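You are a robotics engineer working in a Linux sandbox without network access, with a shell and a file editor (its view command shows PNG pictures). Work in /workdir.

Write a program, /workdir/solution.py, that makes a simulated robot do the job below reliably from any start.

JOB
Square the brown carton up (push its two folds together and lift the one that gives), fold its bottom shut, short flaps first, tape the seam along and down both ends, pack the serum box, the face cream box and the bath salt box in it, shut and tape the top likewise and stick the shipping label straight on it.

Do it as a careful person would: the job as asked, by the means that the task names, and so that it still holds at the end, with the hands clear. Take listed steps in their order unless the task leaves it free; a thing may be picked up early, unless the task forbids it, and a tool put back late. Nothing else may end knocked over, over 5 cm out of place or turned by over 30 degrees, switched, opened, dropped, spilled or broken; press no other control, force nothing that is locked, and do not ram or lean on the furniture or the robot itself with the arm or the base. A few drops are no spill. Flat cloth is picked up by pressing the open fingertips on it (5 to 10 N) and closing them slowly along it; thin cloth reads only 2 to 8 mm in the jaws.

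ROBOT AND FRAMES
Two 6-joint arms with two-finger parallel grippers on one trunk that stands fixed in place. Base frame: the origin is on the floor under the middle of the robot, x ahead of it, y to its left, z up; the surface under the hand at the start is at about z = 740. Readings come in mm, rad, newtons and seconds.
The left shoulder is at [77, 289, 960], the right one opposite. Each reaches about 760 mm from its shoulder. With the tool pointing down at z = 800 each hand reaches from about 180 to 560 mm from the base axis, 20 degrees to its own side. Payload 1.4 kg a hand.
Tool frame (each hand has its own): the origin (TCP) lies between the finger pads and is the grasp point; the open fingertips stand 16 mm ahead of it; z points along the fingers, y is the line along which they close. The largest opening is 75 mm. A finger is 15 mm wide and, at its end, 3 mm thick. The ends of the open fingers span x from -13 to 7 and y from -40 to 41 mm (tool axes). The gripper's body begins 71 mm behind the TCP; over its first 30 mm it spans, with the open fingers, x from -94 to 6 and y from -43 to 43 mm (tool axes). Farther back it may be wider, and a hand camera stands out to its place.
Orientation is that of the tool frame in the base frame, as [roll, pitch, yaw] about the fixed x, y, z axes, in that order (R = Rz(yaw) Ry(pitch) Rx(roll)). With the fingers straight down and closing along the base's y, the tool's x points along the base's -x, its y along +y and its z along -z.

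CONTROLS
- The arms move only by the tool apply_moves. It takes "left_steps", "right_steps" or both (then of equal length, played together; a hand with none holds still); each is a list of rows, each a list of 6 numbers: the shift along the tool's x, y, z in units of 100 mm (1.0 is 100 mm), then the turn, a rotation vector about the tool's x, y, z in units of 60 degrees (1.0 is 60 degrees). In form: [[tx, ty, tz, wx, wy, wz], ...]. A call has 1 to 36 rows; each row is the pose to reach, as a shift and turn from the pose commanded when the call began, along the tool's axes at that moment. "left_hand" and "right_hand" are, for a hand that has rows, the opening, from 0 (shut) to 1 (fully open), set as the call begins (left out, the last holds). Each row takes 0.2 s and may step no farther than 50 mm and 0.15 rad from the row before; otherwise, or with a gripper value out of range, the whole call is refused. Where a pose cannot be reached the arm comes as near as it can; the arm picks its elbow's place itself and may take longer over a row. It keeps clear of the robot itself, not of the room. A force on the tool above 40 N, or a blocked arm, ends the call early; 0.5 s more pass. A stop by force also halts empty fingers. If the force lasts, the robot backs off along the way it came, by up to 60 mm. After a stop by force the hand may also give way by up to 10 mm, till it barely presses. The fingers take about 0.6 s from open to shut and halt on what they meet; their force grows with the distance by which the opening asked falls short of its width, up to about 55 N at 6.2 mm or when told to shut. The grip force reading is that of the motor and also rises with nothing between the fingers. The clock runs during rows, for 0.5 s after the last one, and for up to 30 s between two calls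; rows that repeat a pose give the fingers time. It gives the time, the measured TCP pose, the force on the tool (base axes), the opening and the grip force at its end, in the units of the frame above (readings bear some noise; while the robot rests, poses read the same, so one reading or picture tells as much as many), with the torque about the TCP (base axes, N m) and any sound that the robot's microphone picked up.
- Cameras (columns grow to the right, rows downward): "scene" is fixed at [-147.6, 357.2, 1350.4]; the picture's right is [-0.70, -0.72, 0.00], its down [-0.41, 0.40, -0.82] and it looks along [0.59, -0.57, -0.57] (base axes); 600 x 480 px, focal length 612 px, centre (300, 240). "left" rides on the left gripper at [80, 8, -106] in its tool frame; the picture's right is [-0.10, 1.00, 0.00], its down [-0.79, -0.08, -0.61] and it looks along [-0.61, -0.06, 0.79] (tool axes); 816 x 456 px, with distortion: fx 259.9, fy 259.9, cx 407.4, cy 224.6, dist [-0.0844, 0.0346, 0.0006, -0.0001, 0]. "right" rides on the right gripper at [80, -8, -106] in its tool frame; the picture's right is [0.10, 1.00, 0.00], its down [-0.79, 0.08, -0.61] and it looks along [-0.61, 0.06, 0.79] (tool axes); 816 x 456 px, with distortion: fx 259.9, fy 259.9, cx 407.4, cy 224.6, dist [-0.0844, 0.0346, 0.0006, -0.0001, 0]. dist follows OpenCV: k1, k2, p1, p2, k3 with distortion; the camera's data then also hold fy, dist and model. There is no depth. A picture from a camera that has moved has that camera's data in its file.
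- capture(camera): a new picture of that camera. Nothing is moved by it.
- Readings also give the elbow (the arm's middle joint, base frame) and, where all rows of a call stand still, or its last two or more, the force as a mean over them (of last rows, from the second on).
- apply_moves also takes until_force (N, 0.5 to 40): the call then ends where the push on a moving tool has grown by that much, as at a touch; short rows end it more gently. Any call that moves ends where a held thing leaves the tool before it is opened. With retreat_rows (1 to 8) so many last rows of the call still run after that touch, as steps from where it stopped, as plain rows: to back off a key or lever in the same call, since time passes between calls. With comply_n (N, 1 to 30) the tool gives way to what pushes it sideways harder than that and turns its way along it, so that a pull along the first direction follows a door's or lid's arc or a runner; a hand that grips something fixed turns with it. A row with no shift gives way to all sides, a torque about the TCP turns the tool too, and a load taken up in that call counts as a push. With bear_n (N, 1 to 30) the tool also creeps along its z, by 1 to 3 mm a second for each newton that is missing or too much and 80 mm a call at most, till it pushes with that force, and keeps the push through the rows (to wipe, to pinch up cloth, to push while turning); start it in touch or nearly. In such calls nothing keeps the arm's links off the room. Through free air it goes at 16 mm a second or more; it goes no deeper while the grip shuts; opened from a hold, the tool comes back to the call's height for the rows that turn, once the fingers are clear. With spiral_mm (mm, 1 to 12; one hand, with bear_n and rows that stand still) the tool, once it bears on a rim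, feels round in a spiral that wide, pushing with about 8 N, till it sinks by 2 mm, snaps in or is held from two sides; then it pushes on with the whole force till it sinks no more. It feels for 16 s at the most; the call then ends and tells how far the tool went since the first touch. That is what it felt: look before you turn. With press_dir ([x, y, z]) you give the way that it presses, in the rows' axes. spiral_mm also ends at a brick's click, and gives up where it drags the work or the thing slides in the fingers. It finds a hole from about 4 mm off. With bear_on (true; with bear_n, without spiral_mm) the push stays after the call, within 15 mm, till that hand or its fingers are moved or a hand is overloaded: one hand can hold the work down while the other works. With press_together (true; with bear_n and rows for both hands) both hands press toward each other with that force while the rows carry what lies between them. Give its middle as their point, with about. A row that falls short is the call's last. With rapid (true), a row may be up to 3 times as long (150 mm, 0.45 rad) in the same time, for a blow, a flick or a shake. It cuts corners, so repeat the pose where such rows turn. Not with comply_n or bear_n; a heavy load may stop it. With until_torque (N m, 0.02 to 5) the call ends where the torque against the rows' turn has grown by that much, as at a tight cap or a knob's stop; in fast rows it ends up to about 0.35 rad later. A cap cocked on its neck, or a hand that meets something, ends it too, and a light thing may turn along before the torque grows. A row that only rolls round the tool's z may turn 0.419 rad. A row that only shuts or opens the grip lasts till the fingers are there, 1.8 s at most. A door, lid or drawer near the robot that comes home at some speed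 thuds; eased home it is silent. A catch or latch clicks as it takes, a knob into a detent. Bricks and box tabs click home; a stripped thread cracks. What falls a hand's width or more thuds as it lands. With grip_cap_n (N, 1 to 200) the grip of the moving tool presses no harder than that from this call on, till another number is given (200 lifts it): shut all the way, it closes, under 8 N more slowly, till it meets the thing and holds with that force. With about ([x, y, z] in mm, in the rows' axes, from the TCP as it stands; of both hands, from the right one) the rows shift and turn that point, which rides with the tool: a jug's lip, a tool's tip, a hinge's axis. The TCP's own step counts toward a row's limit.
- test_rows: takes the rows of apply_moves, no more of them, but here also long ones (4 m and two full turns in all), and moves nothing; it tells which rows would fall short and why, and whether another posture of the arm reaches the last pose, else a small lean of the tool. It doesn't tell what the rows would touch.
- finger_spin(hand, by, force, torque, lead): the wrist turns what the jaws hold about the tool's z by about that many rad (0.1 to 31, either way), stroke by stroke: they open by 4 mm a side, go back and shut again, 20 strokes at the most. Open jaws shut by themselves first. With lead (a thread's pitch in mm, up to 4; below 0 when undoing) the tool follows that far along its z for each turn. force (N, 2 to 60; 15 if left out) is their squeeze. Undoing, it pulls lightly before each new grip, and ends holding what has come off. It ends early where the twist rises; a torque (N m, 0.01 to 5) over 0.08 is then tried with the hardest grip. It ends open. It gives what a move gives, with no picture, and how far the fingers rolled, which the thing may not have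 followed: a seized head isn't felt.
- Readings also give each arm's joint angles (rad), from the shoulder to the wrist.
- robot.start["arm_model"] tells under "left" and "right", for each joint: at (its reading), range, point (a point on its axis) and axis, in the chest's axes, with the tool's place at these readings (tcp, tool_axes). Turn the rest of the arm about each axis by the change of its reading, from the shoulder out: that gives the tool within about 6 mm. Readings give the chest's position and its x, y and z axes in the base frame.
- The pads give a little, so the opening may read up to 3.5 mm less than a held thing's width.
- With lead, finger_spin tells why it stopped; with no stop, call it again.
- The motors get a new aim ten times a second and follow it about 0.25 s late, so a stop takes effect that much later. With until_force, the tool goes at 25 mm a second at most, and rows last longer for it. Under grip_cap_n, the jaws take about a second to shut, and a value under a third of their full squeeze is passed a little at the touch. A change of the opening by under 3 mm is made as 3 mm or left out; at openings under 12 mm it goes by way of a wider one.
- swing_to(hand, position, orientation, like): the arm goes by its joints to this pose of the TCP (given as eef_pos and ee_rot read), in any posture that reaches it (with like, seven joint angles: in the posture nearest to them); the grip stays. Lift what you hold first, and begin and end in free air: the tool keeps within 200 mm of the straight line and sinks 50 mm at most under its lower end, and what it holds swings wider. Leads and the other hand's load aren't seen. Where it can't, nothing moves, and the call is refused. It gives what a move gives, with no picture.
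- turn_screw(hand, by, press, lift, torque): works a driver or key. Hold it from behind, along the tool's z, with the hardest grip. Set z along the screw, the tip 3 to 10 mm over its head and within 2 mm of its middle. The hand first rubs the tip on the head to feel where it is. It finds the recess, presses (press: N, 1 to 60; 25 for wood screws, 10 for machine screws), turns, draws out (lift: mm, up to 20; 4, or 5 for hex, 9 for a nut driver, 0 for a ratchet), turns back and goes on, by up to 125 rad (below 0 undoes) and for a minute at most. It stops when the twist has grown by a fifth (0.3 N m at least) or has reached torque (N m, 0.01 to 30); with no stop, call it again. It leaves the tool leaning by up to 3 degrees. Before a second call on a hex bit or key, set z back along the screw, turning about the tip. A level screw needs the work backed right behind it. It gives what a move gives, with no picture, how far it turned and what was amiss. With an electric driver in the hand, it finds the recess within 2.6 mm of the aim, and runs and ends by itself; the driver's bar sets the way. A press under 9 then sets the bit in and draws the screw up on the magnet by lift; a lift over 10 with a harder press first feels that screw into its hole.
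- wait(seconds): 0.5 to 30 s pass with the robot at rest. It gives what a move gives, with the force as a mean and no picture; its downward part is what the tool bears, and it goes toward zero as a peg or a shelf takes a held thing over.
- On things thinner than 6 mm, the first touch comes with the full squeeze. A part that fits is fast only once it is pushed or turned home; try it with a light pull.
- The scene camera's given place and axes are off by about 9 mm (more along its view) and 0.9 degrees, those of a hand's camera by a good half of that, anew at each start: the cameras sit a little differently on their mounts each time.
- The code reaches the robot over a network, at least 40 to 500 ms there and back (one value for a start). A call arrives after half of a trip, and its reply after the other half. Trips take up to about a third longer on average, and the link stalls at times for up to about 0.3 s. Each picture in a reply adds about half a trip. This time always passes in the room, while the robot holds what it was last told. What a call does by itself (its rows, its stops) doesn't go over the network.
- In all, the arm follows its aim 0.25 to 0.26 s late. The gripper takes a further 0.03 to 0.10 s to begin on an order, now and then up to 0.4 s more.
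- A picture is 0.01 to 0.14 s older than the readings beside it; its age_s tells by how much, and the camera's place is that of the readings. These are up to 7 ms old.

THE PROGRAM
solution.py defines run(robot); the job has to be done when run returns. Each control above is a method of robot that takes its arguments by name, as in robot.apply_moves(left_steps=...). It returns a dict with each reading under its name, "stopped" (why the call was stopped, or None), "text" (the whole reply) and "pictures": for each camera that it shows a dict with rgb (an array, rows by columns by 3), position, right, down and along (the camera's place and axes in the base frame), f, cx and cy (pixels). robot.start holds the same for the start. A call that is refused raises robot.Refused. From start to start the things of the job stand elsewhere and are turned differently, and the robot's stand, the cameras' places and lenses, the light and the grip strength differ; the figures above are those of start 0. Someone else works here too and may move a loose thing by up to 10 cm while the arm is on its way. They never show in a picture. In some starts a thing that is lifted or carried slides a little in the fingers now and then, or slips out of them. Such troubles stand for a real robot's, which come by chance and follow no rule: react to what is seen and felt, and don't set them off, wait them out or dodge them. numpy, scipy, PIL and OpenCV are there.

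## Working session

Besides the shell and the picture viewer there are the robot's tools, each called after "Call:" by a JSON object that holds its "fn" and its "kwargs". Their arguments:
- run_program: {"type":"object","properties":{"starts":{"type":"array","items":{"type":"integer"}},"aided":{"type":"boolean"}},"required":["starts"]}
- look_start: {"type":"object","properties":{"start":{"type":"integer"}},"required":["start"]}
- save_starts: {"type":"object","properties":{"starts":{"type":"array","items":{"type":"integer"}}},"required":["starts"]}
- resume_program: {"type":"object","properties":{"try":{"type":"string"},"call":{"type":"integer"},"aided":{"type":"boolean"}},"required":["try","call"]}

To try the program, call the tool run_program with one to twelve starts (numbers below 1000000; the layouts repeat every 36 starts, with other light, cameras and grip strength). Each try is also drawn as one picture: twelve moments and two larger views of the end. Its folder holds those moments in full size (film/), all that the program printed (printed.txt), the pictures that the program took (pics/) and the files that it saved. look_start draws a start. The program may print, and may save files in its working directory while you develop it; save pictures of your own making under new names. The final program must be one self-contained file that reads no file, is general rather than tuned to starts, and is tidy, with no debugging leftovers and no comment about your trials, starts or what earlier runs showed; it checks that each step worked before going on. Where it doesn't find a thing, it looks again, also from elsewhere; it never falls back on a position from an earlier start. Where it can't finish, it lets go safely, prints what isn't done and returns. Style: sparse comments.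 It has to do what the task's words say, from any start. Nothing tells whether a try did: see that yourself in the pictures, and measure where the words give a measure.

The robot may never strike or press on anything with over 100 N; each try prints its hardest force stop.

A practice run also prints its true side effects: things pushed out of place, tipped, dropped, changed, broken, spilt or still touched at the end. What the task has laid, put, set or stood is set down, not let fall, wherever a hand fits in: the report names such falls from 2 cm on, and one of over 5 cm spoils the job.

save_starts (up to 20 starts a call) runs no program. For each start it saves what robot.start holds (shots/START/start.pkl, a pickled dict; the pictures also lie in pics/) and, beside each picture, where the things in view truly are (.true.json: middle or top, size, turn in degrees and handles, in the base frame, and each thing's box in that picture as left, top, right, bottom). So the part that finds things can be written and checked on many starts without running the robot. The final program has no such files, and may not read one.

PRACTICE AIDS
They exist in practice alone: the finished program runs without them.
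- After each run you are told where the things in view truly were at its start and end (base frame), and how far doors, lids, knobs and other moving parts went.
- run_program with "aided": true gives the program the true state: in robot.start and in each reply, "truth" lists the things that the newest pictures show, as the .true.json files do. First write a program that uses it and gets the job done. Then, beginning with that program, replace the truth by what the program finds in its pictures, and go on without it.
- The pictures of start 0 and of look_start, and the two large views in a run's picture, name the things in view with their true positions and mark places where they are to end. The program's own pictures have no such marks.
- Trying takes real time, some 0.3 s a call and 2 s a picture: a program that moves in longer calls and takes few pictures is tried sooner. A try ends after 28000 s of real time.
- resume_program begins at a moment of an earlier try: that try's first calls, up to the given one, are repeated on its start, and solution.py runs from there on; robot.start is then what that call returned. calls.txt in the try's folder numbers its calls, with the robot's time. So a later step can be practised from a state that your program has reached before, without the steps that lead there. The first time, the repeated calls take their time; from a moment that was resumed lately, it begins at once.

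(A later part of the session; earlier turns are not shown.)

```bash
cd /workdir; cat lib/b3_find.py; cat lib/b5_look.py
```

```text
from b2_cam import *


# ---------------------------------------------------------------- finding things

TINTS = dict(teal=(-0.72, 0.2), pink=(0.16, 0.33), yellow=(-0.04, -0.47), white=(-0.15, 0.22), red=(0.69, 0.2))


def placed(p, z=TABLE):
    p = np.asarray(p, float)
    return pose(p[..., :3] * [1, 1, 0] + z * Z, rot(Z, p[..., 2]))


def loop(points):
    return np.stack([points, np.roll(points, 1, 0)], 1)


def rectangle(x0, x1, y0, y1, z):
    return loop(np.array([[x0, y0, z], [x1, y0, z], [x1, y1, z], [x0, y1, z]], float))


def circle(x, y, z, radius):
    return loop([x, y, z] + radius / 0.987 * heading(np.arange(0, 360, 22.5)))


def block(x0, x1, y0, y1, z0, z1):
    """The edges and the solid of a cuboid."""
    top, foot = rectangle(x0, x1, y0, y1, z1), rectangle(x0, x1, y0, y1, z0)
    low, high = np.array([x0, y0, z0]), np.array([x1, y1, z1])
    return np.r_[top, np.stack([top[:, 0], foot[:, 0]], 1), foot], box((low + high) / 2, np.eye(3), (high - low) / 2 - 0.5)


def patch(tint, weight, xs, ys, z):
    return [(tint, weight / len(xs) / len(ys), x, y, z) for x in xs for y in ys]


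def carried(T, edges, solids):
    return put(T, edges), [(T @ S, half) for S, half in solids]


class Shape:
    """A rigid thing on the table: its edges, its solids and its coloured patches. Its state is (x, y, yaw)."""

    spread = np.array([30.0, 30, 20])

    def __init__(self, edges, solids=(), patches=(), period=360, look=None):
        self.edges, self.solids, self.patches, self.period, self.look = np.array(edges, float), solids, patches, period, look

    def model(self, p):
        return carried(placed(p), self.edges, self.solids)


def pieces(edges, counts=None):
    """Edges cut into pieces: their middles, their half vectors, and how many each edge gave."""
    way = edges[:, 1] - edges[:, 0]
    counts = np.ceil(np.linalg.norm(way, axis=1) / 22).astype(int) if counts is None else counts
    edge = np.repeat(np.arange(len(edges)), counts)
    at = (np.arange(len(edge)) - (np.cumsum(counts) - counts)[edge] + 0.5) / counts[edge]
    return edges[edge, 0] + at[:, None] * way[edge], (way / counts[:, None] / 2)[edge], counts


def fit(views, model, p, spread, solids=(), reaches=(12, 8, 5, 3.5), faint=0.0):
    """Moves a model's edges onto those in the pictures that are more than faint. Gives its state, the share that was found, and their number."""
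    start = p = np.array(p, float)
    counts = pieces(model(p)[0])[2]
    for reach in reaches:
        edges, own = model(p)
        P, D, _ = pieces(edges, counts)
        moved = np.array([pieces(model(p + 0.01 * e)[0], counts)[0] for e in np.diag(spread)])
        rows = []
        for v in views:
            seen = v.shows(P, solids, own)
            if seen.any():
                at, normal, worth = v.edges_near(P[seen], D[seen], reach)
                mm = np.linalg.norm(P[seen] - v.eye, axis=1) / v.K[0, 0]
                miss = dot(v.project(P[seen]) - at, normal) * mm
                slope = (dot(v.project(moved[:, seen]) - at, normal) * mm - miss) / 0.01
                rows.append(np.c_[miss, np.maximum(worth - faint, 0), np.hypot(0.7 * mm, 1.0), slope.T])
        if not rows:
            return start, 0.0, 0
        rows = np.concatenate(rows)
        (miss, worth, noise), J, step = rows[:, :3].T, rows[:, 3:], np.zeros(len(p))
        for _ in range(5):
            weight = worth / noise ** 2 / (1 + ((miss + J @ step) / (0.3 * reach)) ** 2) ** 2
            step = -np.linalg.solve(J.T * weight @ J + np.eye(len(p)), J.T @ (weight * miss) + (p - start) / spread)
        p = p + step * spread
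    found = np.minimum(worth / 0.4, 1) * np.exp(-0.5 * ((miss + J @ step) / noise) ** 2)
    return p, found.mean(), len(found)


def top_view(views, xs, ys, z, tints=()):
    """Means over the views, on a level plane: each tint's likelihood, and the edges as (cos, sin) of twice their angle."""
    total, count = 0.0, 0.0
    for v in views:
        colour, valid = v.from_above(xs, ys, z)
        gx, gy = np.gradient(colour, axis=(0, 1))
        strength = np.sqrt(dot(gx, gx) + dot(gy, gy))
        layers = [k / (strength + 1e-3) / (strength + 0.04) for k in (dot(gx, gx) - dot(gy, gy), 2 * dot(gx, gy))]
        for tint in tints:
            off = np.maximum(colour[..., 2] + 0.8, 0) / 2 if tint == "dark" else np.linalg.norm(colour[..., :2] - np.float32(TINTS[tint]), axis=-1)
            layers.append(np.exp(-0.5 * (off / 0.13) ** 2))
        total, count = total + np.array(layers) * valid, count + valid
    return [cv2.GaussianBlur(k.astype(np.float32), (0, 0), 1.5) for k in total / (count + 0.3)]


def search(views, shape, p, span, turn, best=3):
    """The likeliest states of a shape within span mm (in x and y) and turn degrees of p."""
    edges, solids = shape.model(p)
    P, D, _ = pieces(put(inv(placed(p)), edges))
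    level = np.abs(unit(D)[:, 2]) < 0.1
    if isinstance(shape, Shape):
        level &= P[:, 2] > P[:, 2].max() - 12
    else:
        level &= np.any([v.shows(put(placed(p), P), solids) for v in views], 0)
    P, normal = P[level], np.arctan2(D[level, 0], -D[level, 1])
    tints = sorted({t[0] for t in shape.patches})
    spots = np.r_[P, np.reshape([t[2:] for t in shape.patches], (-1, 3))]
    heights = spots[:, 2].max() - 10 * np.round((spots[:, 2].max() - spots[:, 2]) / 10 - 0.25)
    res, size = 2.5, np.linalg.norm(spots[:, :2], axis=1).max(initial=0)
    border, (nx, ny) = int(size / res) + 2, (np.broadcast_to(span, 2) / res).astype(int)
    xs, ys = (p[i] + res * np.arange(-n - border, n + border + 1) for i, n in enumerate((nx, ny)))
    maps = {z: top_view(views, xs, ys, TABLE + z, tints) for z in set(heights)}
    turn = min(turn, shape.period / 2)
    yaws = p[2] + np.linspace(-turn, turn, 2 * int(np.radians(turn) * size / 7) + 3)
    score = np.zeros((len(yaws), 2 * nx + 1, 2 * ny + 1), np.float16)
    for k, yaw in enumerate(yaws):
        cells = np.round(spots @ rot(Z, yaw).T / res).astype(int) + border
        terms = [[(0, np.cos(a) / len(P)), (1, np.sin(a) / len(P))] for a in 2 * (normal + np.radians(yaw))]
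        terms += [[(2 + tints.index(t[0]), t[1])] for t in shape.patches]
        score[k] = sum(np.float32(weight) * maps[z][layer][i:i + 2 * nx + 1, j:j + 2 * ny + 1]
                       for (i, j, _), z, term in zip(cells, heights, terms) for layer, weight in term)
    found = []
    for _ in range(best):
        k, i, j = np.unravel_index(score.argmax(), score.shape)
        found.append((np.r_[xs[i + border], ys[j + border], yaws[k], p[3:]], float(score[k, i, j])))
        score[np.abs(wrap(yaws - yaws[k], shape.period)) < 12, max(i - 5, 0):i + 6, max(j - 5, 0):j + 7] = -1
    return found


SIZES = {"serum box": np.array([110.0, 38, 38]), "bath salt box": np.array([85.0, 50, 32]), "face cream box": np.array([56.0, 56, 41])}


def box_shape(name, tint):
    a, b, h = SIZES[name] * [0.5, 0.5, 1]
    edges, solid = block(-a, a, -b, b, 0, h)
    patches = patch(tint, 1, np.linspace(6 - a, a - 6, 6), np.linspace(6 - b, b - 6, 4), h)
    patches += patch(tint, -0.5, [-a - 22, a + 22], [-b, 0, b], h) + patch(tint, -0.5, [-a, 0, a], [-b - 22, b + 22], h)
    return Shape(edges, [solid], patches, 90 if a == b else 180, "tint")


def flat_shape():
    edges = [[[260, -50, 12], [260, 50, 12]], [[-110, -50, 5], [-110, 50, 5]]]
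    for s in (-1, 1):
        edges += [[[44, 126 * s, 12], [256, 126 * s, 12]], [[-106, 122 * s, 5], [36, 122 * s, 11]], [[43, 55 * s, 12], [43, 124 * s, 12]],
                  [[37, 55 * s, 11], [37, 120 * s, 11]], [[257, 55 * s, 12], [257, 124 * s, 12]], [[-107, 55 * s, 5], [-107, 120 * s, 5]]]
    return Shape(edges)


def gun_shape():
    edges, solid = block(-152, -32.5, -28.5, -6, 12.5, 45.5)
    patches = patch("red", 0.6, [18, 37, 56], [-11, 8, 27], 52) + patch("red", 0.6, range(-145, -35, 15), [-25, -9], 29)
    return Shape(np.r_[circle(37.3, 7.8, 52, 37), circle(37.3, 7.8, 52, 54), edges], [solid],
                 patches + patch("red", -0.5, range(-145, -35, 15), [-45, 11], 29), 360, "tint")


def label_shape(z=75, dark=0.3):
    """Its x points from the free end into the dark feeder."""
    patches = patch("white", 1 - dark, range(-50, 51, 20), [-33, -11, 11, 33], z) + patch("dark", dark, range(-15, 16, 15), [-48, 48], z)
    return Shape(rectangle(-57, 57, -38, 38, z), [], patches, 180, "plain")


SHAPES = {"flat carton": flat_shape(), "gun": gun_shape(), "label": label_shape(), "serum box": box_shape("serum box", "teal"),
          "bath salt box": box_shape("bath salt box", "yellow"), "face cream box": box_shape("face cream box", "pink")}

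SURVEY = np.radians([[-18, 8, 90, 77, 88, -18], [48, -7, 147, 45, 145, -54], [15, 44, 69, 69, 125, -108], [19, 2, 125, 33, 59, -100],
                     [-53, 3, 141, 49, 27, 103], [5, 43, 74, 64, 55, 109], [27, -7, 155, -26, 88, 99], [3, 14, 80, 64, 91, 3],
                     [28, 17, 79, 73, 96, 28]])
OUTLINES = {"flat carton": ([75, 0, 6], [185, 126, 6]), "gun": ([0, 0, 28], [155, 65, 28]), "label": ([14, 0, 38], [74, 60, 38]),
            **{name: (size * Z / 2, size / 2) for name, size in SIZES.items()}}


def outline(name, p):
    middle, half = OUTLINES[name]
    return placed(p) @ pose(middle), np.array(half, float)


def find(views, name, near, span, turn, solids=()):
    """A thing's state, and how well the pictures bear it out."""
    shape = SHAPES[name]
    plain = [v.filtered(shape.look) for v in views]
    p, score = search(views if shape.look == "tint" else plain, shape, np.array(near, float), span, turn, 1)[0]
    p, share, count = max((fit(plain, shape.model, p + d * Z, shape.spread, solids, (10, 7, 5, 3.5)) for d in (0, -4, 4)), key=lambda f: f[1])
    if name == "label":
        p[2] = wrap(p[2], 180)
    return p, share, count, score


def balance(views):
    """Takes each camera's colour of the table."""
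    xs, ys = np.arange(300, 700, 10.0), np.arange(-500, 200, 10.0)
    for arm in {v.arm for v in views}:
        seen = [colour[valid] for colour, valid in (v.from_above(xs, ys, TABLE) for v in views if v.arm is arm)]
        red, blue, green = np.median([np.median(c, 0) for c in seen if len(c) > 100], 0)
        arm.wood = arm.wood + np.float32([red + green, green, blue + green])


def levelling(views, places):
    """The move of the whole calibration that puts the things on a level table at its height."""
    tilt = lambda x: pose([450, -150, TABLE + x[0]], rot(X, x[1]) @ rot(Y, x[2])) @ pose([-450, 150, -TABLE])

    def model(x):
        edges, solids = zip(*(SHAPES[name].model(p) for name, p in zip(places, x[3:].reshape(-1, 3))))
        return carried(tilt(x), np.concatenate(edges), itertools.chain(*solids))

    x = fit(views, model, np.r_[0, 0, 0, np.ravel(list(places.values()))], np.r_[8, 0.6, 0.6, [10] * 3 * len(places)], (), (10, 7, 5, 3.5, 3.5))[0]
    return inv(tilt(x))


def straightness(layer):
    """For each row of a layer, its greatest mean along a line that is nearly that row."""
    rows, columns = np.indices(layer.shape)
    lines = (np.stack([columns, rows + k * (columns - columns.mean())], -1) for k in np.linspace(-0.06, 0.06, 25))
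    return np.max([pick_pixels(layer, line).mean(1) for line in lines], 0)


def table_edges(views):
    """The x of the table's edge toward the robot, and the y of its right edge, where a wall may stand."""
    xs, ys = np.arange(120, 380, 2.0), np.arange(-600, 300, 2.0)
    front = xs[straightness(top_view(views, xs, ys, TABLE)[0]).argmax()]
    xs, ys = np.arange(front + 20, 650, 3.0), np.arange(-980, -750, 3.0)
    score = straightness(-top_view(views, xs, ys, TABLE)[0].T.copy())
    trace('side', int(100 * score.max()), ys[score.argmax()])  #D
    return front, ys[score.argmax() if score.max() > 0.16 else 0]


def clutter(views, cloud, known, edge):
    """Boxes round whatever else stands on the table."""
    res = 5.0
    xs, ys = np.arange(edge + 20, 1000, res), np.arange(-750, 600, res)
    tiles = [v.from_above(xs, ys, TABLE + 10, [(T, half * [1.1, 1.1, 2.2]) for T, half in known]) for v in views]
    odd = sum(valid * (np.linalg.norm(c[..., :2], axis=-1) > 0.13) for c, valid in tiles) / (sum(valid for _, valid in tiles) + 1) > 0.55
    cells = np.stack(np.broadcast_arrays(xs[:, None], ys[None], TABLE + 5, 25.0), -1)[..., None, :]
    odd = cv2.morphologyEx((odd & (clearance(cells, known) > 0)).astype(np.uint8), cv2.MORPH_OPEN, np.ones((3, 3)))
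    count, labels = cv2.connectedComponents(cv2.morphologyEx(odd, cv2.MORPH_CLOSE, np.ones((5, 5))))
    boxes = []
    for k in range(1, count):
        if (labels == k).sum() * res ** 2 > 9000:
            (x, y), size, yaw = cv2.minAreaRect(cells[labels == k][:, 0, :2].astype(np.float32))
            T, half = box([x, y, TABLE], rot(Z, yaw), np.r_[np.array(size) / 2 + 5, 400])
            P = cloud[box_gap(np.c_[cloud, 0 * cloud[:, 0]], T, half) < 0] - TABLE * Z
            boxes.append((T, np.r_[half[:2], 90]))
            if len(P) > 20:
                lean, top = np.clip(np.polyfit(P[:, 2], P[:, 0], 1)[0], 0, 0.5), 1.3 * np.percentile(P[:, 2], 90)
                boxes += [(shifted(T, lean * low * X), np.r_[half[:2], min(low + 70, top)]) for low in np.arange(90, top, 70)]
    return boxes
from b4_carton import *


# ---------------------------------------------------------------- looking

SIGHTLINES = orientations(-Z, 60, 10)
GAZES = frame([[0, -0.45, 1]] + [[s * x, y, 1] for x, y in ((0.4, -0.35), (0.75, -0.2), (0.9, 0.05)) for s in (-1, 1)], X)
UNSEEN = [box([600, 0, TABLE], np.eye(3), [430, 1200, 100]), box([900, 0, 900], np.eye(3), [280, 1200, 200])]


def is_sure(name, share, count, score):
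    return count > 8 and share > 0.38 and score > (0.22 if name == "flat carton" else 0.6)


def strayed(p, last, period=360):
    return np.linalg.norm(p[:2] - last[:2]) + 1.5 * abs(wrap(p[2] - last[2], period))


class Finder(Mover):
    def __init__(self, robot):
        super().__init__(robot)
        self.places, self.clutter, self.carton, self.edge = {}, [], None, 150.0

    def things(self, *but):
        return self.clutter + [outline(name, p) for name, p in self.places.items() if name not in but]

    def room(self, *but):
        return TOP + self.things(*but)

    def around(self, *but):
        return self.room(*but) + (self.carton.bulk() if self.carton else [])

    def reach(self, hand, T, opening=None):
        """One hand goes to T while the other makes way."""
        self.travel(self.around(), {} if opening is None else {hand: opening}, **{hand: T, OTHER[hand]: resting_pose(OTHER[hand])})

    def look(self, *hands):
        return [View(self.call("capture", camera=h)["pictures"][h], self.arms[h], self.arms[OTHER[h]]) for h in hands]

    def survey(self):
        """Looks the table over with both hands, calibrates the arms on these pictures and finds the things."""
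        views = [View(self.robot.start["pictures"][h], self.arms[h], self.arms[OTHER[h]]) for h in HANDS]
        for q in SURVEY:
            self.travel(UNSEEN, **{h: fk(h, q) for h in HANDS})
            views += self.look(*HANDS)
        calibration = Calibration(views)
        calibration.solve()
        calibration.apply()
        balance(views)
        found = {name: find(views, name, [450, -150, 0], (260, 560), 180) for name in SHAPES}
        cloud = calibration.apply(levelling(views, {name: f[0] for name, f in found.items() if name != "label" and f[1] > 0.25}))
        found = {name: find(views, name, f[0], 15, 5) for name, f in found.items()}
        self.places = {name: f[0] for name, f in found.items()}
        self.edge, side = table_edges(views)
        self.clutter = clutter(views, cloud, self.things(), self.edge) + [box([500, side - 100, 900], np.eye(3), [800, 100, 700])]
        self.surveyed(found, views)  #D
        for name, (_, *marks) in found.items():
            if not is_sure(name, *marks):
                self.locate(name)

    def viewpoint(self, hand, points, other, rise, swing):
        """A pose from which the hand's camera sees the points past its shut fingers, from rise degrees up."""
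        arm, middle = self.arms[hand], points.mean(0)
        lens = View(self.robot.start["pictures"][hand], arm, None, 0.0)
        far = 1.7 * np.linalg.norm(points - middle, axis=1).max() + 60
        cameras = np.concatenate([pose(middle - k * far * SIGHTLINES[:, :, 2], SIGHTLINES @ gaze.T) for k in (0.8, 1.0, 1.25) for gaze in GAZES])
        w = Ways(arm, (cameras @ inv(arm.mount))[:, None])
        T = cameras[w.index]
        seen = pick_pixels(cv2.erode(lens.free, np.ones((15, 15))), lens.pixels((points - T[:, None, :3, 3]) @ T[:, :3, :3])).mean(1)
        wanted = heading(bearing(root(hand) - middle) + swing) * np.cos(np.radians(rise)) + np.sin(np.radians(rise)) * Z
        side = T[:, :3, 3] - middle
        w.bonus += 4 * seen + 5 * unit(side) @ wanted - np.linalg.norm(side, axis=1) / far
        w.margins["reach"] = w.margins["reach"] + 0.4
        w.margins["other"] = (ball_gap(arm.reckoned(arm.solve(w.prune(1500).T[:, 0])[0], 0.0), other) - self.berth) / 45
        return w.clear("room", self.around(), 35).best()[0]

    def sight(self, points, hands=HANDS, rise=62.0, swings=(0, 0)):
        """Pictures of the points from above, each hand's from a side that is swung round from its own."""
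        goals = {h: resting_pose(h) for h in HANDS}
        for h in hands:
            other = self.arms[OTHER[h]]
            goals[h] = self.viewpoint(h, points, other.reckoned(other.solve(goals[other.hand])[0], 0.0), rise, swings[HANDS.index(h)])
        self.travel(self.around(), dict.fromkeys(hands, 0), **goals)
        return self.look(*hands)

    def spot(self, name, views, span, turn=180):
        """Whether the pictures show a thing near its last place; if so, its place is renewed."""
        p, *marks = find(views, name, self.places[name], span, turn, self.carton.bulk() if self.carton else ())
        p, marks = self.spotted(name, views, span, turn, p, marks)  #D
        if is_sure(name, *marks):
            self.places[name] = p
        return is_sure(name, *marks)

    def glimpse(self, name, *hands):
        """Whether hands that are close to a thing see it in its place."""
        views, shape, last = self.look(*hands), SHAPES[name], self.places[name]
        if name == "label":
            p, *marks = fit([v.filtered(shape.look) for v in views], shape.model, last, shape.spread, (), (10, 7, 5, 3.5))
            self.spotted(name, views, 50, 14, p, marks + [1], True)  #D
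            return strayed(p, last) < 9 and marks[0] > 0.58
        p, *marks = find(views, name, last, 50, 14, self.carton.bulk() if self.carton else ())
        self.spotted(name, views, 50, 14, p, marks, True)  #D
        there = strayed(p, last, shape.period) < 20 and marks[0] > 0.4
        if there and name != "flat carton":
            self.places[name] = p
        return there

    def locate(self, name):
        y = self.places[name][1]
        hands = HANDS if abs(y) < 350 else ["left" if y > 0 else "right"]
        for span, rise, swing in ((130, 68, 0), (200, 75, 60), (400, 55, -40)):
            if self.spot(name, self.sight(corners(*outline(name, self.places[name]), span / 3), hands, rise, (swing, -swing)), span):
                return self.places[name]
        raise Failed(f"the {name} is not to be seen")

    def approach(self, name, go, hands, slack=12.0):
        """Goes to a thing and makes sure that it still lies there."""
        last = self.places[name]
        go()
        if not self.glimpse(name, *hands):
            if strayed(self.locate(name), last, SHAPES[name].period) > slack:
                raise Moved(f"the {name} has moved")
            go()

    def likeliest(self, views, guesses, span, turn):
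        fits = []
        for guess in guesses:
            fits.append(follow(views, guess, span, turn, self.things()))
            if fits[-1][1] > 0.47:
                break
        return self.tracked(views, span, turn, fits)  #D
        return max(fits, key=lambda f: f[1])

    def track(self, *others, rise=62, swings=(0, 0)):
        """Renews the carton's state; others are further ways in which it may have come to rest. Gives the pictures."""
        expected, views = self.carton, []
        guesses = [expected, *others, *expected.variants()]
        for span, turn, least, *side in ((110, 25, 0.43, rise, swings), (140, 45, 0.38, 70, (50, -50)), (200, 90, 0.28, 52, (-30, 30))):
            views += self.sight(corners(*guesses[0].bulk()[0], span / 5), HANDS, *side)
            found, share, count = self.likeliest(views, guesses, span, turn)
            agrees = type(found) is type(expected) and strayed(found.state, expected.state) < 12 and np.abs(found.state - expected.state)[4:].max() < 12
            if share > (0.28 if agrees else least) and count > 40:
                self.carton = found
                return views
        raise Failed("the carton is not to be seen")

    def approach_carton(self, go, hands):
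        """Goes to the carton and makes sure that it still stands there."""
        c = self.carton
        go()
        views = self.look(*hands)
        p, share, count = fit(views, c.model, c.state, c.spread, self.things(), (12, 8, 5, 3.5), c.faint)
        self.confirmed(views, p, share, count)  #D
        if count > 12 and (share < 0.4 or count > 25 and strayed(p, c.state) > 11):
            self.track()
            if strayed(self.carton.state, c.state) > 9:
                raise Moved("the carton has moved")
            self.carton = c
            go()

    def withdraw(self):
        """Stops all pushing and takes the empty hands back from whatever they touch."""
        free = [arm for arm in self.arms.values() if not len(arm.held)]
        with contextlib.suppress(Stopped):
            self.go(rows=3, **{h: arm.at for h, arm in self.arms.items()})
            self.go(hold=1, grips={arm.hand: min(arm.opening + 14, 75) for arm in free}, options=dict(grip_cap_n=200))
        goals = {arm.hand: shifted(arm.at @ pose([0, 0, -45]), 25 * Z) for arm in free}
        with contextlib.suppress(Stopped):
            self.go(mm=15, **{h: T for h, T in goals.items() if self.arms[h].solve(T)[1] > 0.02})

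    def persist(self, act, review, done=None, tries=4, passable=None):
        """Repeats act, and after it review, until done (or until act runs through). After the last try, passable is enough."""
        while tries > 0:
            if done and done():
                return
            try:
                tries -= 1
                act()
                if not done:
                    return
            except Moved as why:
                trace('MOVED', str(why))  #D
                tries += 0.7
                continue
            except Failed as why:
                trace('RETRY', str(why))  #D
                self.withdraw()
            try:
                review()
            except Stopped as why:
                trace('AGAIN', str(why))  #D
                self.withdraw()
                review()
        if not (done and done() or passable and passable()):
            raise Failed("it did not work in several tries")
```

```bash
cd /workdir; cat lib/c_flaps.py; cat lib/g_pack.py
```

```text
from b5_look import *


# ---------------------------------------------------------------- the flaps

FOLDER = dict(L="left", B="left", R="right", F="right")
LONG_ANGLES = np.array([20.0, 45, 65, 84])
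# Radius, angle, push and the share of the flap's first angle. In turn one finger backs its flap low down while the other bends its own.
SPREADING = dict(R=np.array([(94, 0, 0, 1), (62, 6, 0, 1), (62, -32, 4, 0), (62, -32, 4, 0), (62, -4, 0, 0), (38, -2, 0, 0), (38, -24, 4, 0),
                             (38, -24, 4, 0), (38, 2, 0, 0)]),
                 L=np.array([(94, 0, 0, 1), (38, 10, 0, 1), (38, -12, 4, 1), (38, -12, 4, 1), (38, 6, 0, 1), (62, 4, 0, 1), (62, -32, 4, 0),
                             (62, -32, 4, 0), (62, -2, 0, 0)]))
CREASING_PUSH = 8.0
SHORT_ANGLES = np.array([0.0, 25, 50, 75, 100, 128])


class Folder(Finder):
    @property
    def stand(self):
        return self.stands[self.carton.rim]

    def flap_ways(self, hand, name, bends=()):
        """Ways to pinch a long flap, take the carton to its stand by it and there bend it through some angles."""
        c, angles = self.carton, (self.carton.angle[name], *bends)
        goal = c.at(np.r_[self.stand, min(c.shear, 0) if bends else c.shear, c.state[4:]])
        grid = grid_of(range(-75, 76, 25), (52,), range(-60, 61, 15), (1, -1))
        if c.angle["L"] > 70:
            grid = np.r_[grid, grid_of((-101,), (56,), (-90, -70, -50), (1, -1))]
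        T = [c.flap_grasp(name, angles[0], *grid.T)] + [goal.flap_grasp(name, a, *grid.T) for a in angles]
        off = [shifted(K @ pose([0, 0, -28]), 42 * state.flap_axes(name, a)[0]) for K, state, a in ((T[0], c, angles[0]), (T[-1], goal, angles[-1]))]
        w = Ways(self.arms[hand], np.stack([off[0], *T, off[1]], 1), 34)
        w.bonus -= 0.005 * (np.abs(grid[:, 0]) + np.abs(grid[:, 2]))[w.index]
        return w.clear("carton", c.parts(name), 12, [0, 1]).clear("flap", [c.flap(name)], 12, [1], PALM).clear("room", self.room(), 25)

    def lead_flaps(self, paths):
        near = {h: paths[h][0] if h in paths else resting_pose(h) for h in HANDS}
        self.approach_carton(lambda: self.travel(self.around(), dict.fromkeys(paths, 36), **near), list(paths))
        self.go(mm=15, **{h: T[1] for h, T in paths.items()})
        if not all([1 < self.grip(hand, 35, 3) < 8 for hand in paths]):
            raise Failed("the flap is not in the hand")
        self.go(mm=10, rad=0.06, hold=1, **{h: [shifted(T[1], 4 * Z), shifted(T[2], 4 * Z), *T[2:-1]] for h, T in paths.items()})
        self.show('led')  #D
        self.carton.state = np.r_[self.stand, self.carton.state[3:]]
        self.go(hold=2, grips=dict.fromkeys(paths, 30), options=dict(grip_cap_n=200))
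        self.go(mm=22, **{h: T[-1] for h, T in paths.items()})

    def shift(self):
        """Slides the standing carton to its place by one of its long flaps."""
        w = max((self.flap_ways(h, k) for h in HANDS for k in "FB"), key=lambda w: w.score()[0])
        self.lead_flaps({w.arm.hand: w.best()})

    def centre(self, margin=lambda c: 1.0, far=48):
        """Shifts the carton back to its stand if it has strayed far, or to where the arms have little margin."""
        def fine():
            off = strayed(self.carton.state, self.stand) + 1.5 * abs(self.carton.yaw - self.stand[2])
            return off < 14 or off < far and margin(self.carton) > 0.25

        self.persist(self.shift, self.track, fine, 3, lambda: margin(self.carton) > 0)

    def reach_flaps(self, opening, goals):
        grips, goals = dict.fromkeys(HANDS, opening), {FOLDER[k]: T for k, T in goals.items()}
        self.approach_carton(lambda: self.travel(self.around(), grips, **goals), HANDS)

    def spread_long(self):
        """Both hands bend the long flaps outward, so that the short ones pass between them."""
        ways = lambda: [self.flap_ways(FOLDER[k], k, (-17, -35, -35, -12)) for k in "BF"]
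        self.centre(lambda c: min(w.margin() for w in ways()), 110)
        self.lead_flaps(dict(zip(HANDS, best_pair(*ways(), (0, 1, 2)))))
        self.carton.angle.update(F=-12.0, B=-12.0)
        self.carton.state = np.r_[self.stand, min(self.carton.shear, 5), self.carton.state[4:]]

    def spread_short(self):
        """Two fingers bend the short flaps outward, so that a hand fits into the carton."""
        self.centre()
        c, ways, forces = self.carton, [], {}
        for name, keys in sorted(SPREADING.items()):
            (at, out, _), first = c.hinge(name), max(c.angle[name], 0.0)
            radius, angles, forces[name] = keys[:, :1], keys[:, 1] + first * keys[:, 3], keys[:, 2:3] * out
            d, n = c.flap_axes(name, angles)
            T = fingertip_paths(at + radius * d - 2 * n, -n, facing=-0.45)
            T[:, 0, :3, 3] -= (12 + 0.3 * first) * out
            pushing = np.flatnonzero(keys[:, 2])
            w = Ways(self.arms[FOLDER[name]], T).slope([c.flap(name, a) for a in angles[pushing]], pushing, 0.2)
            ways.append(w.clear("carton", c.parts(name), 15).clear("room", self.room(), 25))
        paths = dict(zip("LR", best_pair(*ways, (0, 1, 4))))
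        self.reach_flaps(0, {k: T[0] for k, T in paths.items()})
        self.go(mm=11, rows=2, **{FOLDER[k]: list(zip(T, forces[k])) for k, T in paths.items()})
        self.show('spread')  #D
        self.go(**{FOLDER[k]: T[0] for k, T in paths.items()})
        c.angle.update(L=-11.0, R=-11.0)

    def short_ways(self, c):
        grid = grid_of((-12, 0, 12, 24, 36), (-8, 0, 8, 16), (-12, -6, 0, 6, 12), (-14, 0, 14), (-34, -24))
        first, final, pitch, twist, aside = grid.T
        ways = []
        for name in "LR":
            at, out, _ = c.hinge(name)
            d, n = c.flap_axes(name, np.r_[min(c.angle[name], 0), SHORT_ANGLES[1:]])
            lean = first[:, None] + (final - first)[:, None] * SHORT_ANGLES / SHORT_ANGLES[-1]
            R = rot(Z, twist)[:, None] @ rot(np.cross(Z, out), lean) @ rot(out, pitch)[:, None] @ frame(-Z, -c.across)
            outward = np.sign(R[0, 0, :, 1] @ out)
            tips = np.tile(at + 55 * d + 3.5 * n, (len(grid), 1, 1))
            tips[:, -1] = at - 15 * out - 38 * Z - 29 * outward * R[:, -1, :, 1]
            w = Ways(self.arms[FOLDER[name]], pose(tips + aside[:, None, None] * c.across - R @ (TIP - 39 * outward * Y), R), 75)
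            w.bonus -= 0.01 * (np.abs(twist) + np.abs(final) + 2 * np.maximum(-first, 0))[w.index]
            ways.append(w.clear("flaps", [c.flap(k, -12) for k in "FB"], 14).clear("room", self.room(), 25, [0, -1]))
        return ways

    def fold_short(self):
        """Each open hand bends a short flap in with its inner finger, then pinches it toward its wall."""
        c = self.carton
        paths = dict(zip("LR", best_pair(*self.short_ways(c), (-3, -2))))
        normals = {k: c.flap_axes(k, SHORT_ANGLES)[1] for k in paths}
        push = np.interp(SHORT_ANGLES, [0, 25, 100, 128], [0, 3.2, 4.2, 3.5])[:, None]
        self.reach_flaps(75, {k: shifted(T[0], 22 * normals[k][0]) for k, T in paths.items()})
        self.go(mm=12, **{FOLDER[k]: list(zip(T, -push * normals[k])) + [(T[-1], -2 * Z)] for k, T in paths.items()})
        self.show('in')  #D
        self.go(grips=dict.fromkeys(HANDS, 17), hold=5, options=dict(grip_cap_n=200))
        self.show('pinched')  #D
        c.angle.update({k: 91.0 if self.arms[FOLDER[k]].opening < 28 else 72.0 for k in paths})
        with contextlib.suppress(Stopped):
            self.go(grips=dict.fromkeys(HANDS, 75), hold=2)
        self.go(**{FOLDER[k]: [T[-2], shifted(T[1], 40 * Z)] for k, T in paths.items()})

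    def long_ways(self, c, name):
        """The left hand takes a long flap by its near end and rolls it in."""
        tilt, flip = grid_of((4, 8, 12, 16, 22, 30), (1, -1)).T
        angles = np.r_[c.angle[name], np.maximum(LONG_ANGLES, c.angle[name] + 2)]
        T = np.stack([c.flap_grasp(name, a, -103, 61, tilt - 90, flip) for a in angles], 1)
        w = Ways(self.left, np.concatenate([T[:, :1] @ pose([0, 0, -50]), T], 1), 4)
        w.margins["reach"] = w.margins["reach"] + 0.7
        return w.clear("flap", [c.flap("F" if name == "B" else "B")], 20).clear("room", self.room(), 25).pressing(-CREASING_PUSH * Z, slice(2, None))

    def fold_long(self, name):
        """Creases a long flap; the hand bears down on it, so that the carton neither slides nor tips."""
        c = self.carton
        near, *T = self.long_ways(c, name).best()
        self.approach_carton(lambda: self.reach("left", near, 36), ["left"])
        self.go(mm=15, left=T[0])
        self.grip("left", 45, 3)
        self.show('flap held')  #D
        self.go(mm=12, rad=0.1, left=[(T[0], -6 * Z)] + [(K, self.left.bearable(K, -CREASING_PUSH * Z)) for K in T[1:]])
        self.call("wait", seconds=5)
        self.show('creased')  #D
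        self.go(mm=12, left=[(T[-2], -5 * Z), (T[-3], -2 * Z)])
        c.angle[name] = 44.0
        self.ungrip("left", 24, 1, left=T[-3])
        self.go(mm=20, left=T[-3] @ pose([0, 0, -50]))

    def folded(self, names, least):
        return min(self.carton.angle[k] for k in names) > least

    def open_wide(self, names):
        act = self.spread_long if names == "BF" else self.spread_short
        self.persist(act, self.track, lambda: max(self.carton.angle[k] for k in names) < -3, 3,
                     lambda: max(self.carton.angle[k] for k in names) < 4)

    def fold_flaps(self):
        def short():
            self.open_wide("BF")
            self.centre(lambda c: min(w.margin() for w in self.short_ways(c)))
            self.fold_short()

        def long(name):
            self.centre(lambda c: self.long_ways(c, name).margin())
            self.fold_long(name)

        self.persist(short, self.track, lambda: self.folded("LR", 80))
        for name in "BF":
            self.persist(lambda: long(name), self.track, lambda: self.folded(name, 40), 3, lambda: self.folded(name, 33))
from f_turn import *


# ---------------------------------------------------------------- the boxes

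# Each box's turn and its way down as (height over the floor, across the carton, lean). The short flaps need both ends free.
PACKED = {"bath salt box": (180, [(198, 8, 20), (143, 16, 24), (93, 28, 26), (22, 39, 26), (0, 41, 26)]),
          "face cream box": (180, [(198, -5, 12), (143, -12, 6), (93, -19, 2), (45, -24, 0), (20, -24, 0), (6, -14, 0), (-3, -13, 0)]),
          "serum box": (-90, [(198, -5, 0), (143, -5, 0), (93, -5, 0), (63, -5, 0), (41, -7, 0)])}
FLOOR = TABLE + 7


def box_grasps(size, tilts, leans=(0,), offsets=(0,)):
    """Tool poses round the box's middle, closing across its width."""
    turns = (0, 90, 180, 270) if size[0] == size[1] else (0, 180)
    grid = grid_of(turns, tilts, leans, offsets)
    turn, tilt, lean, offset = grid.T
    T = pose(np.outer(offset, X) + (size[2] / 2 - 3) * Z, rot(X, lean) @ rot(Y, tilt) @ frame(-Z, X))
    return pose(R=rot(Z, turn)) @ T, grid


def box_balls(size):
    r = min(size[1], size[2]) / 2
    return np.array([[x, y, 0, r * 1.15] for x in np.linspace(-1, 1, 3) * (size[0] / 2 - r) for y in (r - size[1] / 2, size[1] / 2 - r)])


def box_at(name, p):
    return placed(p, TABLE + SIZES[name][2] / 2)


def gape(name, spare=22):
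    return min(SIZES[name][1] + spare, 75)


class Packer(Turner):
    def pick_ways(self, hand, name, places, G, boxes):
        T = (box_at(name, places)[..., None, :, :] @ G).reshape(-1, 4, 4)
        w = Ways(self.arms[hand], np.stack([T @ pose([0, 0, -55]), T], 1), gape(name), len(T))
        return w.clear("room", boxes, 10)

    def packing(self, name, c):
        """Grasps of a box and, for each, the right hand's best way down into the carton."""
        size, (turn, way) = SIZES[name], PACKED[name]
        G, grid = box_grasps(size, (-5, 0, 5, 10, 15), offsets=(12, 22) if turn < 0 else (-10, -5, 0))
        keys = []
        for height, across, lean in way:
            R = rot(c.u, lean) @ rot(Z, c.yaw + turn)
            keys.append(pose(np.r_[c.point(0, across)[:2], FLOOR + height + np.abs(R[2]) @ size / 2], R))
        w = Ways(self.right, np.array(keys)[None] @ (pose(R=rot(Z, -grid[:, 0])) @ G)[:, None], gape(name, 9))
        w.bonus = -0.01 * np.abs(grid[w.index][:, [1, 3]]).sum(1)
        w.clear("carton", c.parts(), 10)
        return G[w.index], w

    def pack_plan(self, name):
        G, into = self.packing(name, self.carton)
        w = self.pick_ways("right", name, self.places[name], G, self.around(name))
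        w.margins["into"] = 1.3 + 2 * (into.score()[w.index] - into.score().max())
        w.prune()
        trace('pack', name, w, (into, w.index[0]))  #D
        return w.margin(), G[w.index[0]], into.T[w.index[0]]

    def restow(self, name, zones, urge):
        """Moves a box to a spot outside the zones; urge is how much it counts that the right hand can pack it from there."""
        size, now, boxes = SIZES[name], self.places[name], self.around(name)
        P = grid_of(np.arange(self.edge + 50, 560, 25), np.arange(-90, self.leftmost + 130, 25), range(0, 90 if size[0] == size[1] else 180, 30))
        balls = moved_balls(box_at(name, P), box_balls(size))
        gap = np.minimum(clearance(balls, boxes[1:]), clearance(balls, zones) + 18)
        P, gap = P[gap > min(18, gap.max() - 1)], gap[gap > min(18, gap.max() - 1)]
        upright = self.carton or Carton(self.stands[ON_BOTTOM], ON_BOTTOM, **dict.fromkeys("LRFB", -12))
        G, into = self.packing(name, upright)
        G = G[into.score() > into.score().max() - 0.02][:4]
        later = self.pick_ways("right", name, P, G, self.room(name, "flat carton") + upright.bulk()).by_group(len(P), len(G))
        worth = urge * (later > 0.7) * np.minimum(later, 1.2) + np.minimum(gap, 40) / 100 - np.linalg.norm((P - now)[:, :2], axis=1) / 1000
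        order = np.argsort(-worth)[:60]
        P, worth = np.r_[P[order], P[order] + 180 * Z], np.tile(worth[order], 2)
        G, grid = box_grasps(size, (0, 15, 30, 45), (-12, 0, 12), (0,) if size[0] < 80 else (-15, 0, 15))
        level = pose(G[:, :3, 3], rot(Z, grid[:, 0]) @ rot(X, -grid[:, 2]) @ rot(Z, -grid[:, 0]) @ G[:, :3, :3])
        plans = []
        for hand in HANDS:
            up = self.pick_ways(hand, name, now, G, boxes)
            up.bonus = -np.abs(grid[up.index]) @ [0, 0.004, 0.03, 0.005]
            up.prune(8)
            down = self.pick_ways(hand, name, P, level[up.index], boxes)
            i, j = np.divmod(down.index, len(up.index))
            down.margins["pick"], down.bonus = up.margin(j), up.bonus[j] + worth[i]
            i, j = divmod(down.prune().index[0], len(up.index))
            plans.append((down.score()[0] - 9 * (down.margin() < 0), down, G[up.index[j]], P[i]))
        _, down, grasp, spot = max(plans, key=lambda plan: plan[0])
        hand, (above, T) = down.arm.hand, down.best()
        trace('restow', name, hand, spot)  #D
        self.pick(hand, name, grasp)
        self.travel(self.around(), **{hand: shifted(T, 45 * Z)})
        self.let_go(hand, name, [above, shifted(T, 14 * Z), T], 22)
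        self.places[name] = spot

    def pick(self, hand, name, grasp):
        arm, size, at = self.arms[hand], SIZES[name], lambda: box_at(name, self.places[name]) @ grasp
        self.approach(name, lambda: self.reach(hand, at() @ pose([0, 0, -55]), gape(name)), [hand], 16)
        T, D = at(), inv(grasp)
        self.go(mm=20, **{hand: [T @ pose([0, 0, -40]), T]})
        width = self.grip(hand, 12, 6)
        self.show('grip')  #D
        if abs(width - size[1] + 1) > 6:
            raise Failed(f"the {name} is not in the hand")
        arm.hold(moved_balls(D, box_balls(size)), 1.0, D[:3, 3])
        arm.width, self.carried = size[1], (arm, name, T, self.places.pop(name))
        self.go(mm=25, **{hand: shifted(T, 50 * Z)})

    def let_go(self, hand, name, path, spare):
        arm = self.arms[hand]
        self.go(mm=16, **{hand: list(path[1:-1])})
        self.go(mm=8, hold=1, **{hand: (path[-1], -2 * Z)})
        self.show('down')  #D
        if arm.at[2, 3] > path[-1][2, 3] + 16:
            self.go(mm=22, **{hand: list(path[-2::-1])})
            raise Failed(f"the {name} does not go down")
        arm.release()
        self.carried = None
        self.ungrip(hand, gape(name, spare), 3, **{hand: path[-1]})
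        self.go(mm=22, **{hand: list(path[-2::-1])})

    def box_check(self, name):
        """After a mishap with a box: puts it back, or finds it if it has left the hand."""
        if self.carried:
            (arm, _, T, place), self.carried = self.carried, None
            if arm.opening > SIZES[name][1] - 8:
                self.go(**{arm.hand: shifted(arm.at, np.clip(self.carton.rim + 135 - arm.at[2, 3], 0, 200) * Z if self.over_carton(arm) else 0)})
                self.travel(self.around(), **{arm.hand: shifted(T, 45 * Z)})
                self.let_go(arm.hand, name, [T @ pose([0, 0, -55]), shifted(T, 14 * Z), T], 22)
                self.places[name] = place
                return
            arm.release()
            if self.over_carton(arm):
                return
            self.places[name] = np.r_[arm.at[:2, 3], place[2]]
        if name in self.places:
            self.locate(name)

    def over_carton(self, arm):
        c = self.carton
        return c and (np.abs((arm.at[:3, 3] - c.point(0, 0)) @ np.c_[c.u, c.v]) < [105, 70]).all()

    def clear_away(self, zones):
        blocks = lambda name: clearance(moved_balls(box_at(name, self.places[name]), box_balls(SIZES[name])), zones) < -4
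        for name in sorted(SIZES, key=lambda name: -self.places[name][1]):
            self.persist(lambda: self.restow(name, zones, 0.8), lambda: (self.carried or blocks(name)) and self.box_check(name),
                         lambda: not blocks(name))

    def pack(self, name):
        def act():
            self.open_wide("BF")
            self.open_wide("LR")
            self.centre()
            if self.pack_plan(name)[0] < 0.55:
                self.restow(name, [], 3.0)
            _, grasp, path = self.pack_plan(name)
            self.pick("right", name, grasp)
            self.travel(self.around(), right=path[0])
            self.let_go("right", name, path, 9)

        def review():
            self.box_check(name)
            self.track()

        self.persist(act, review, lambda: name not in self.places, 5)
```

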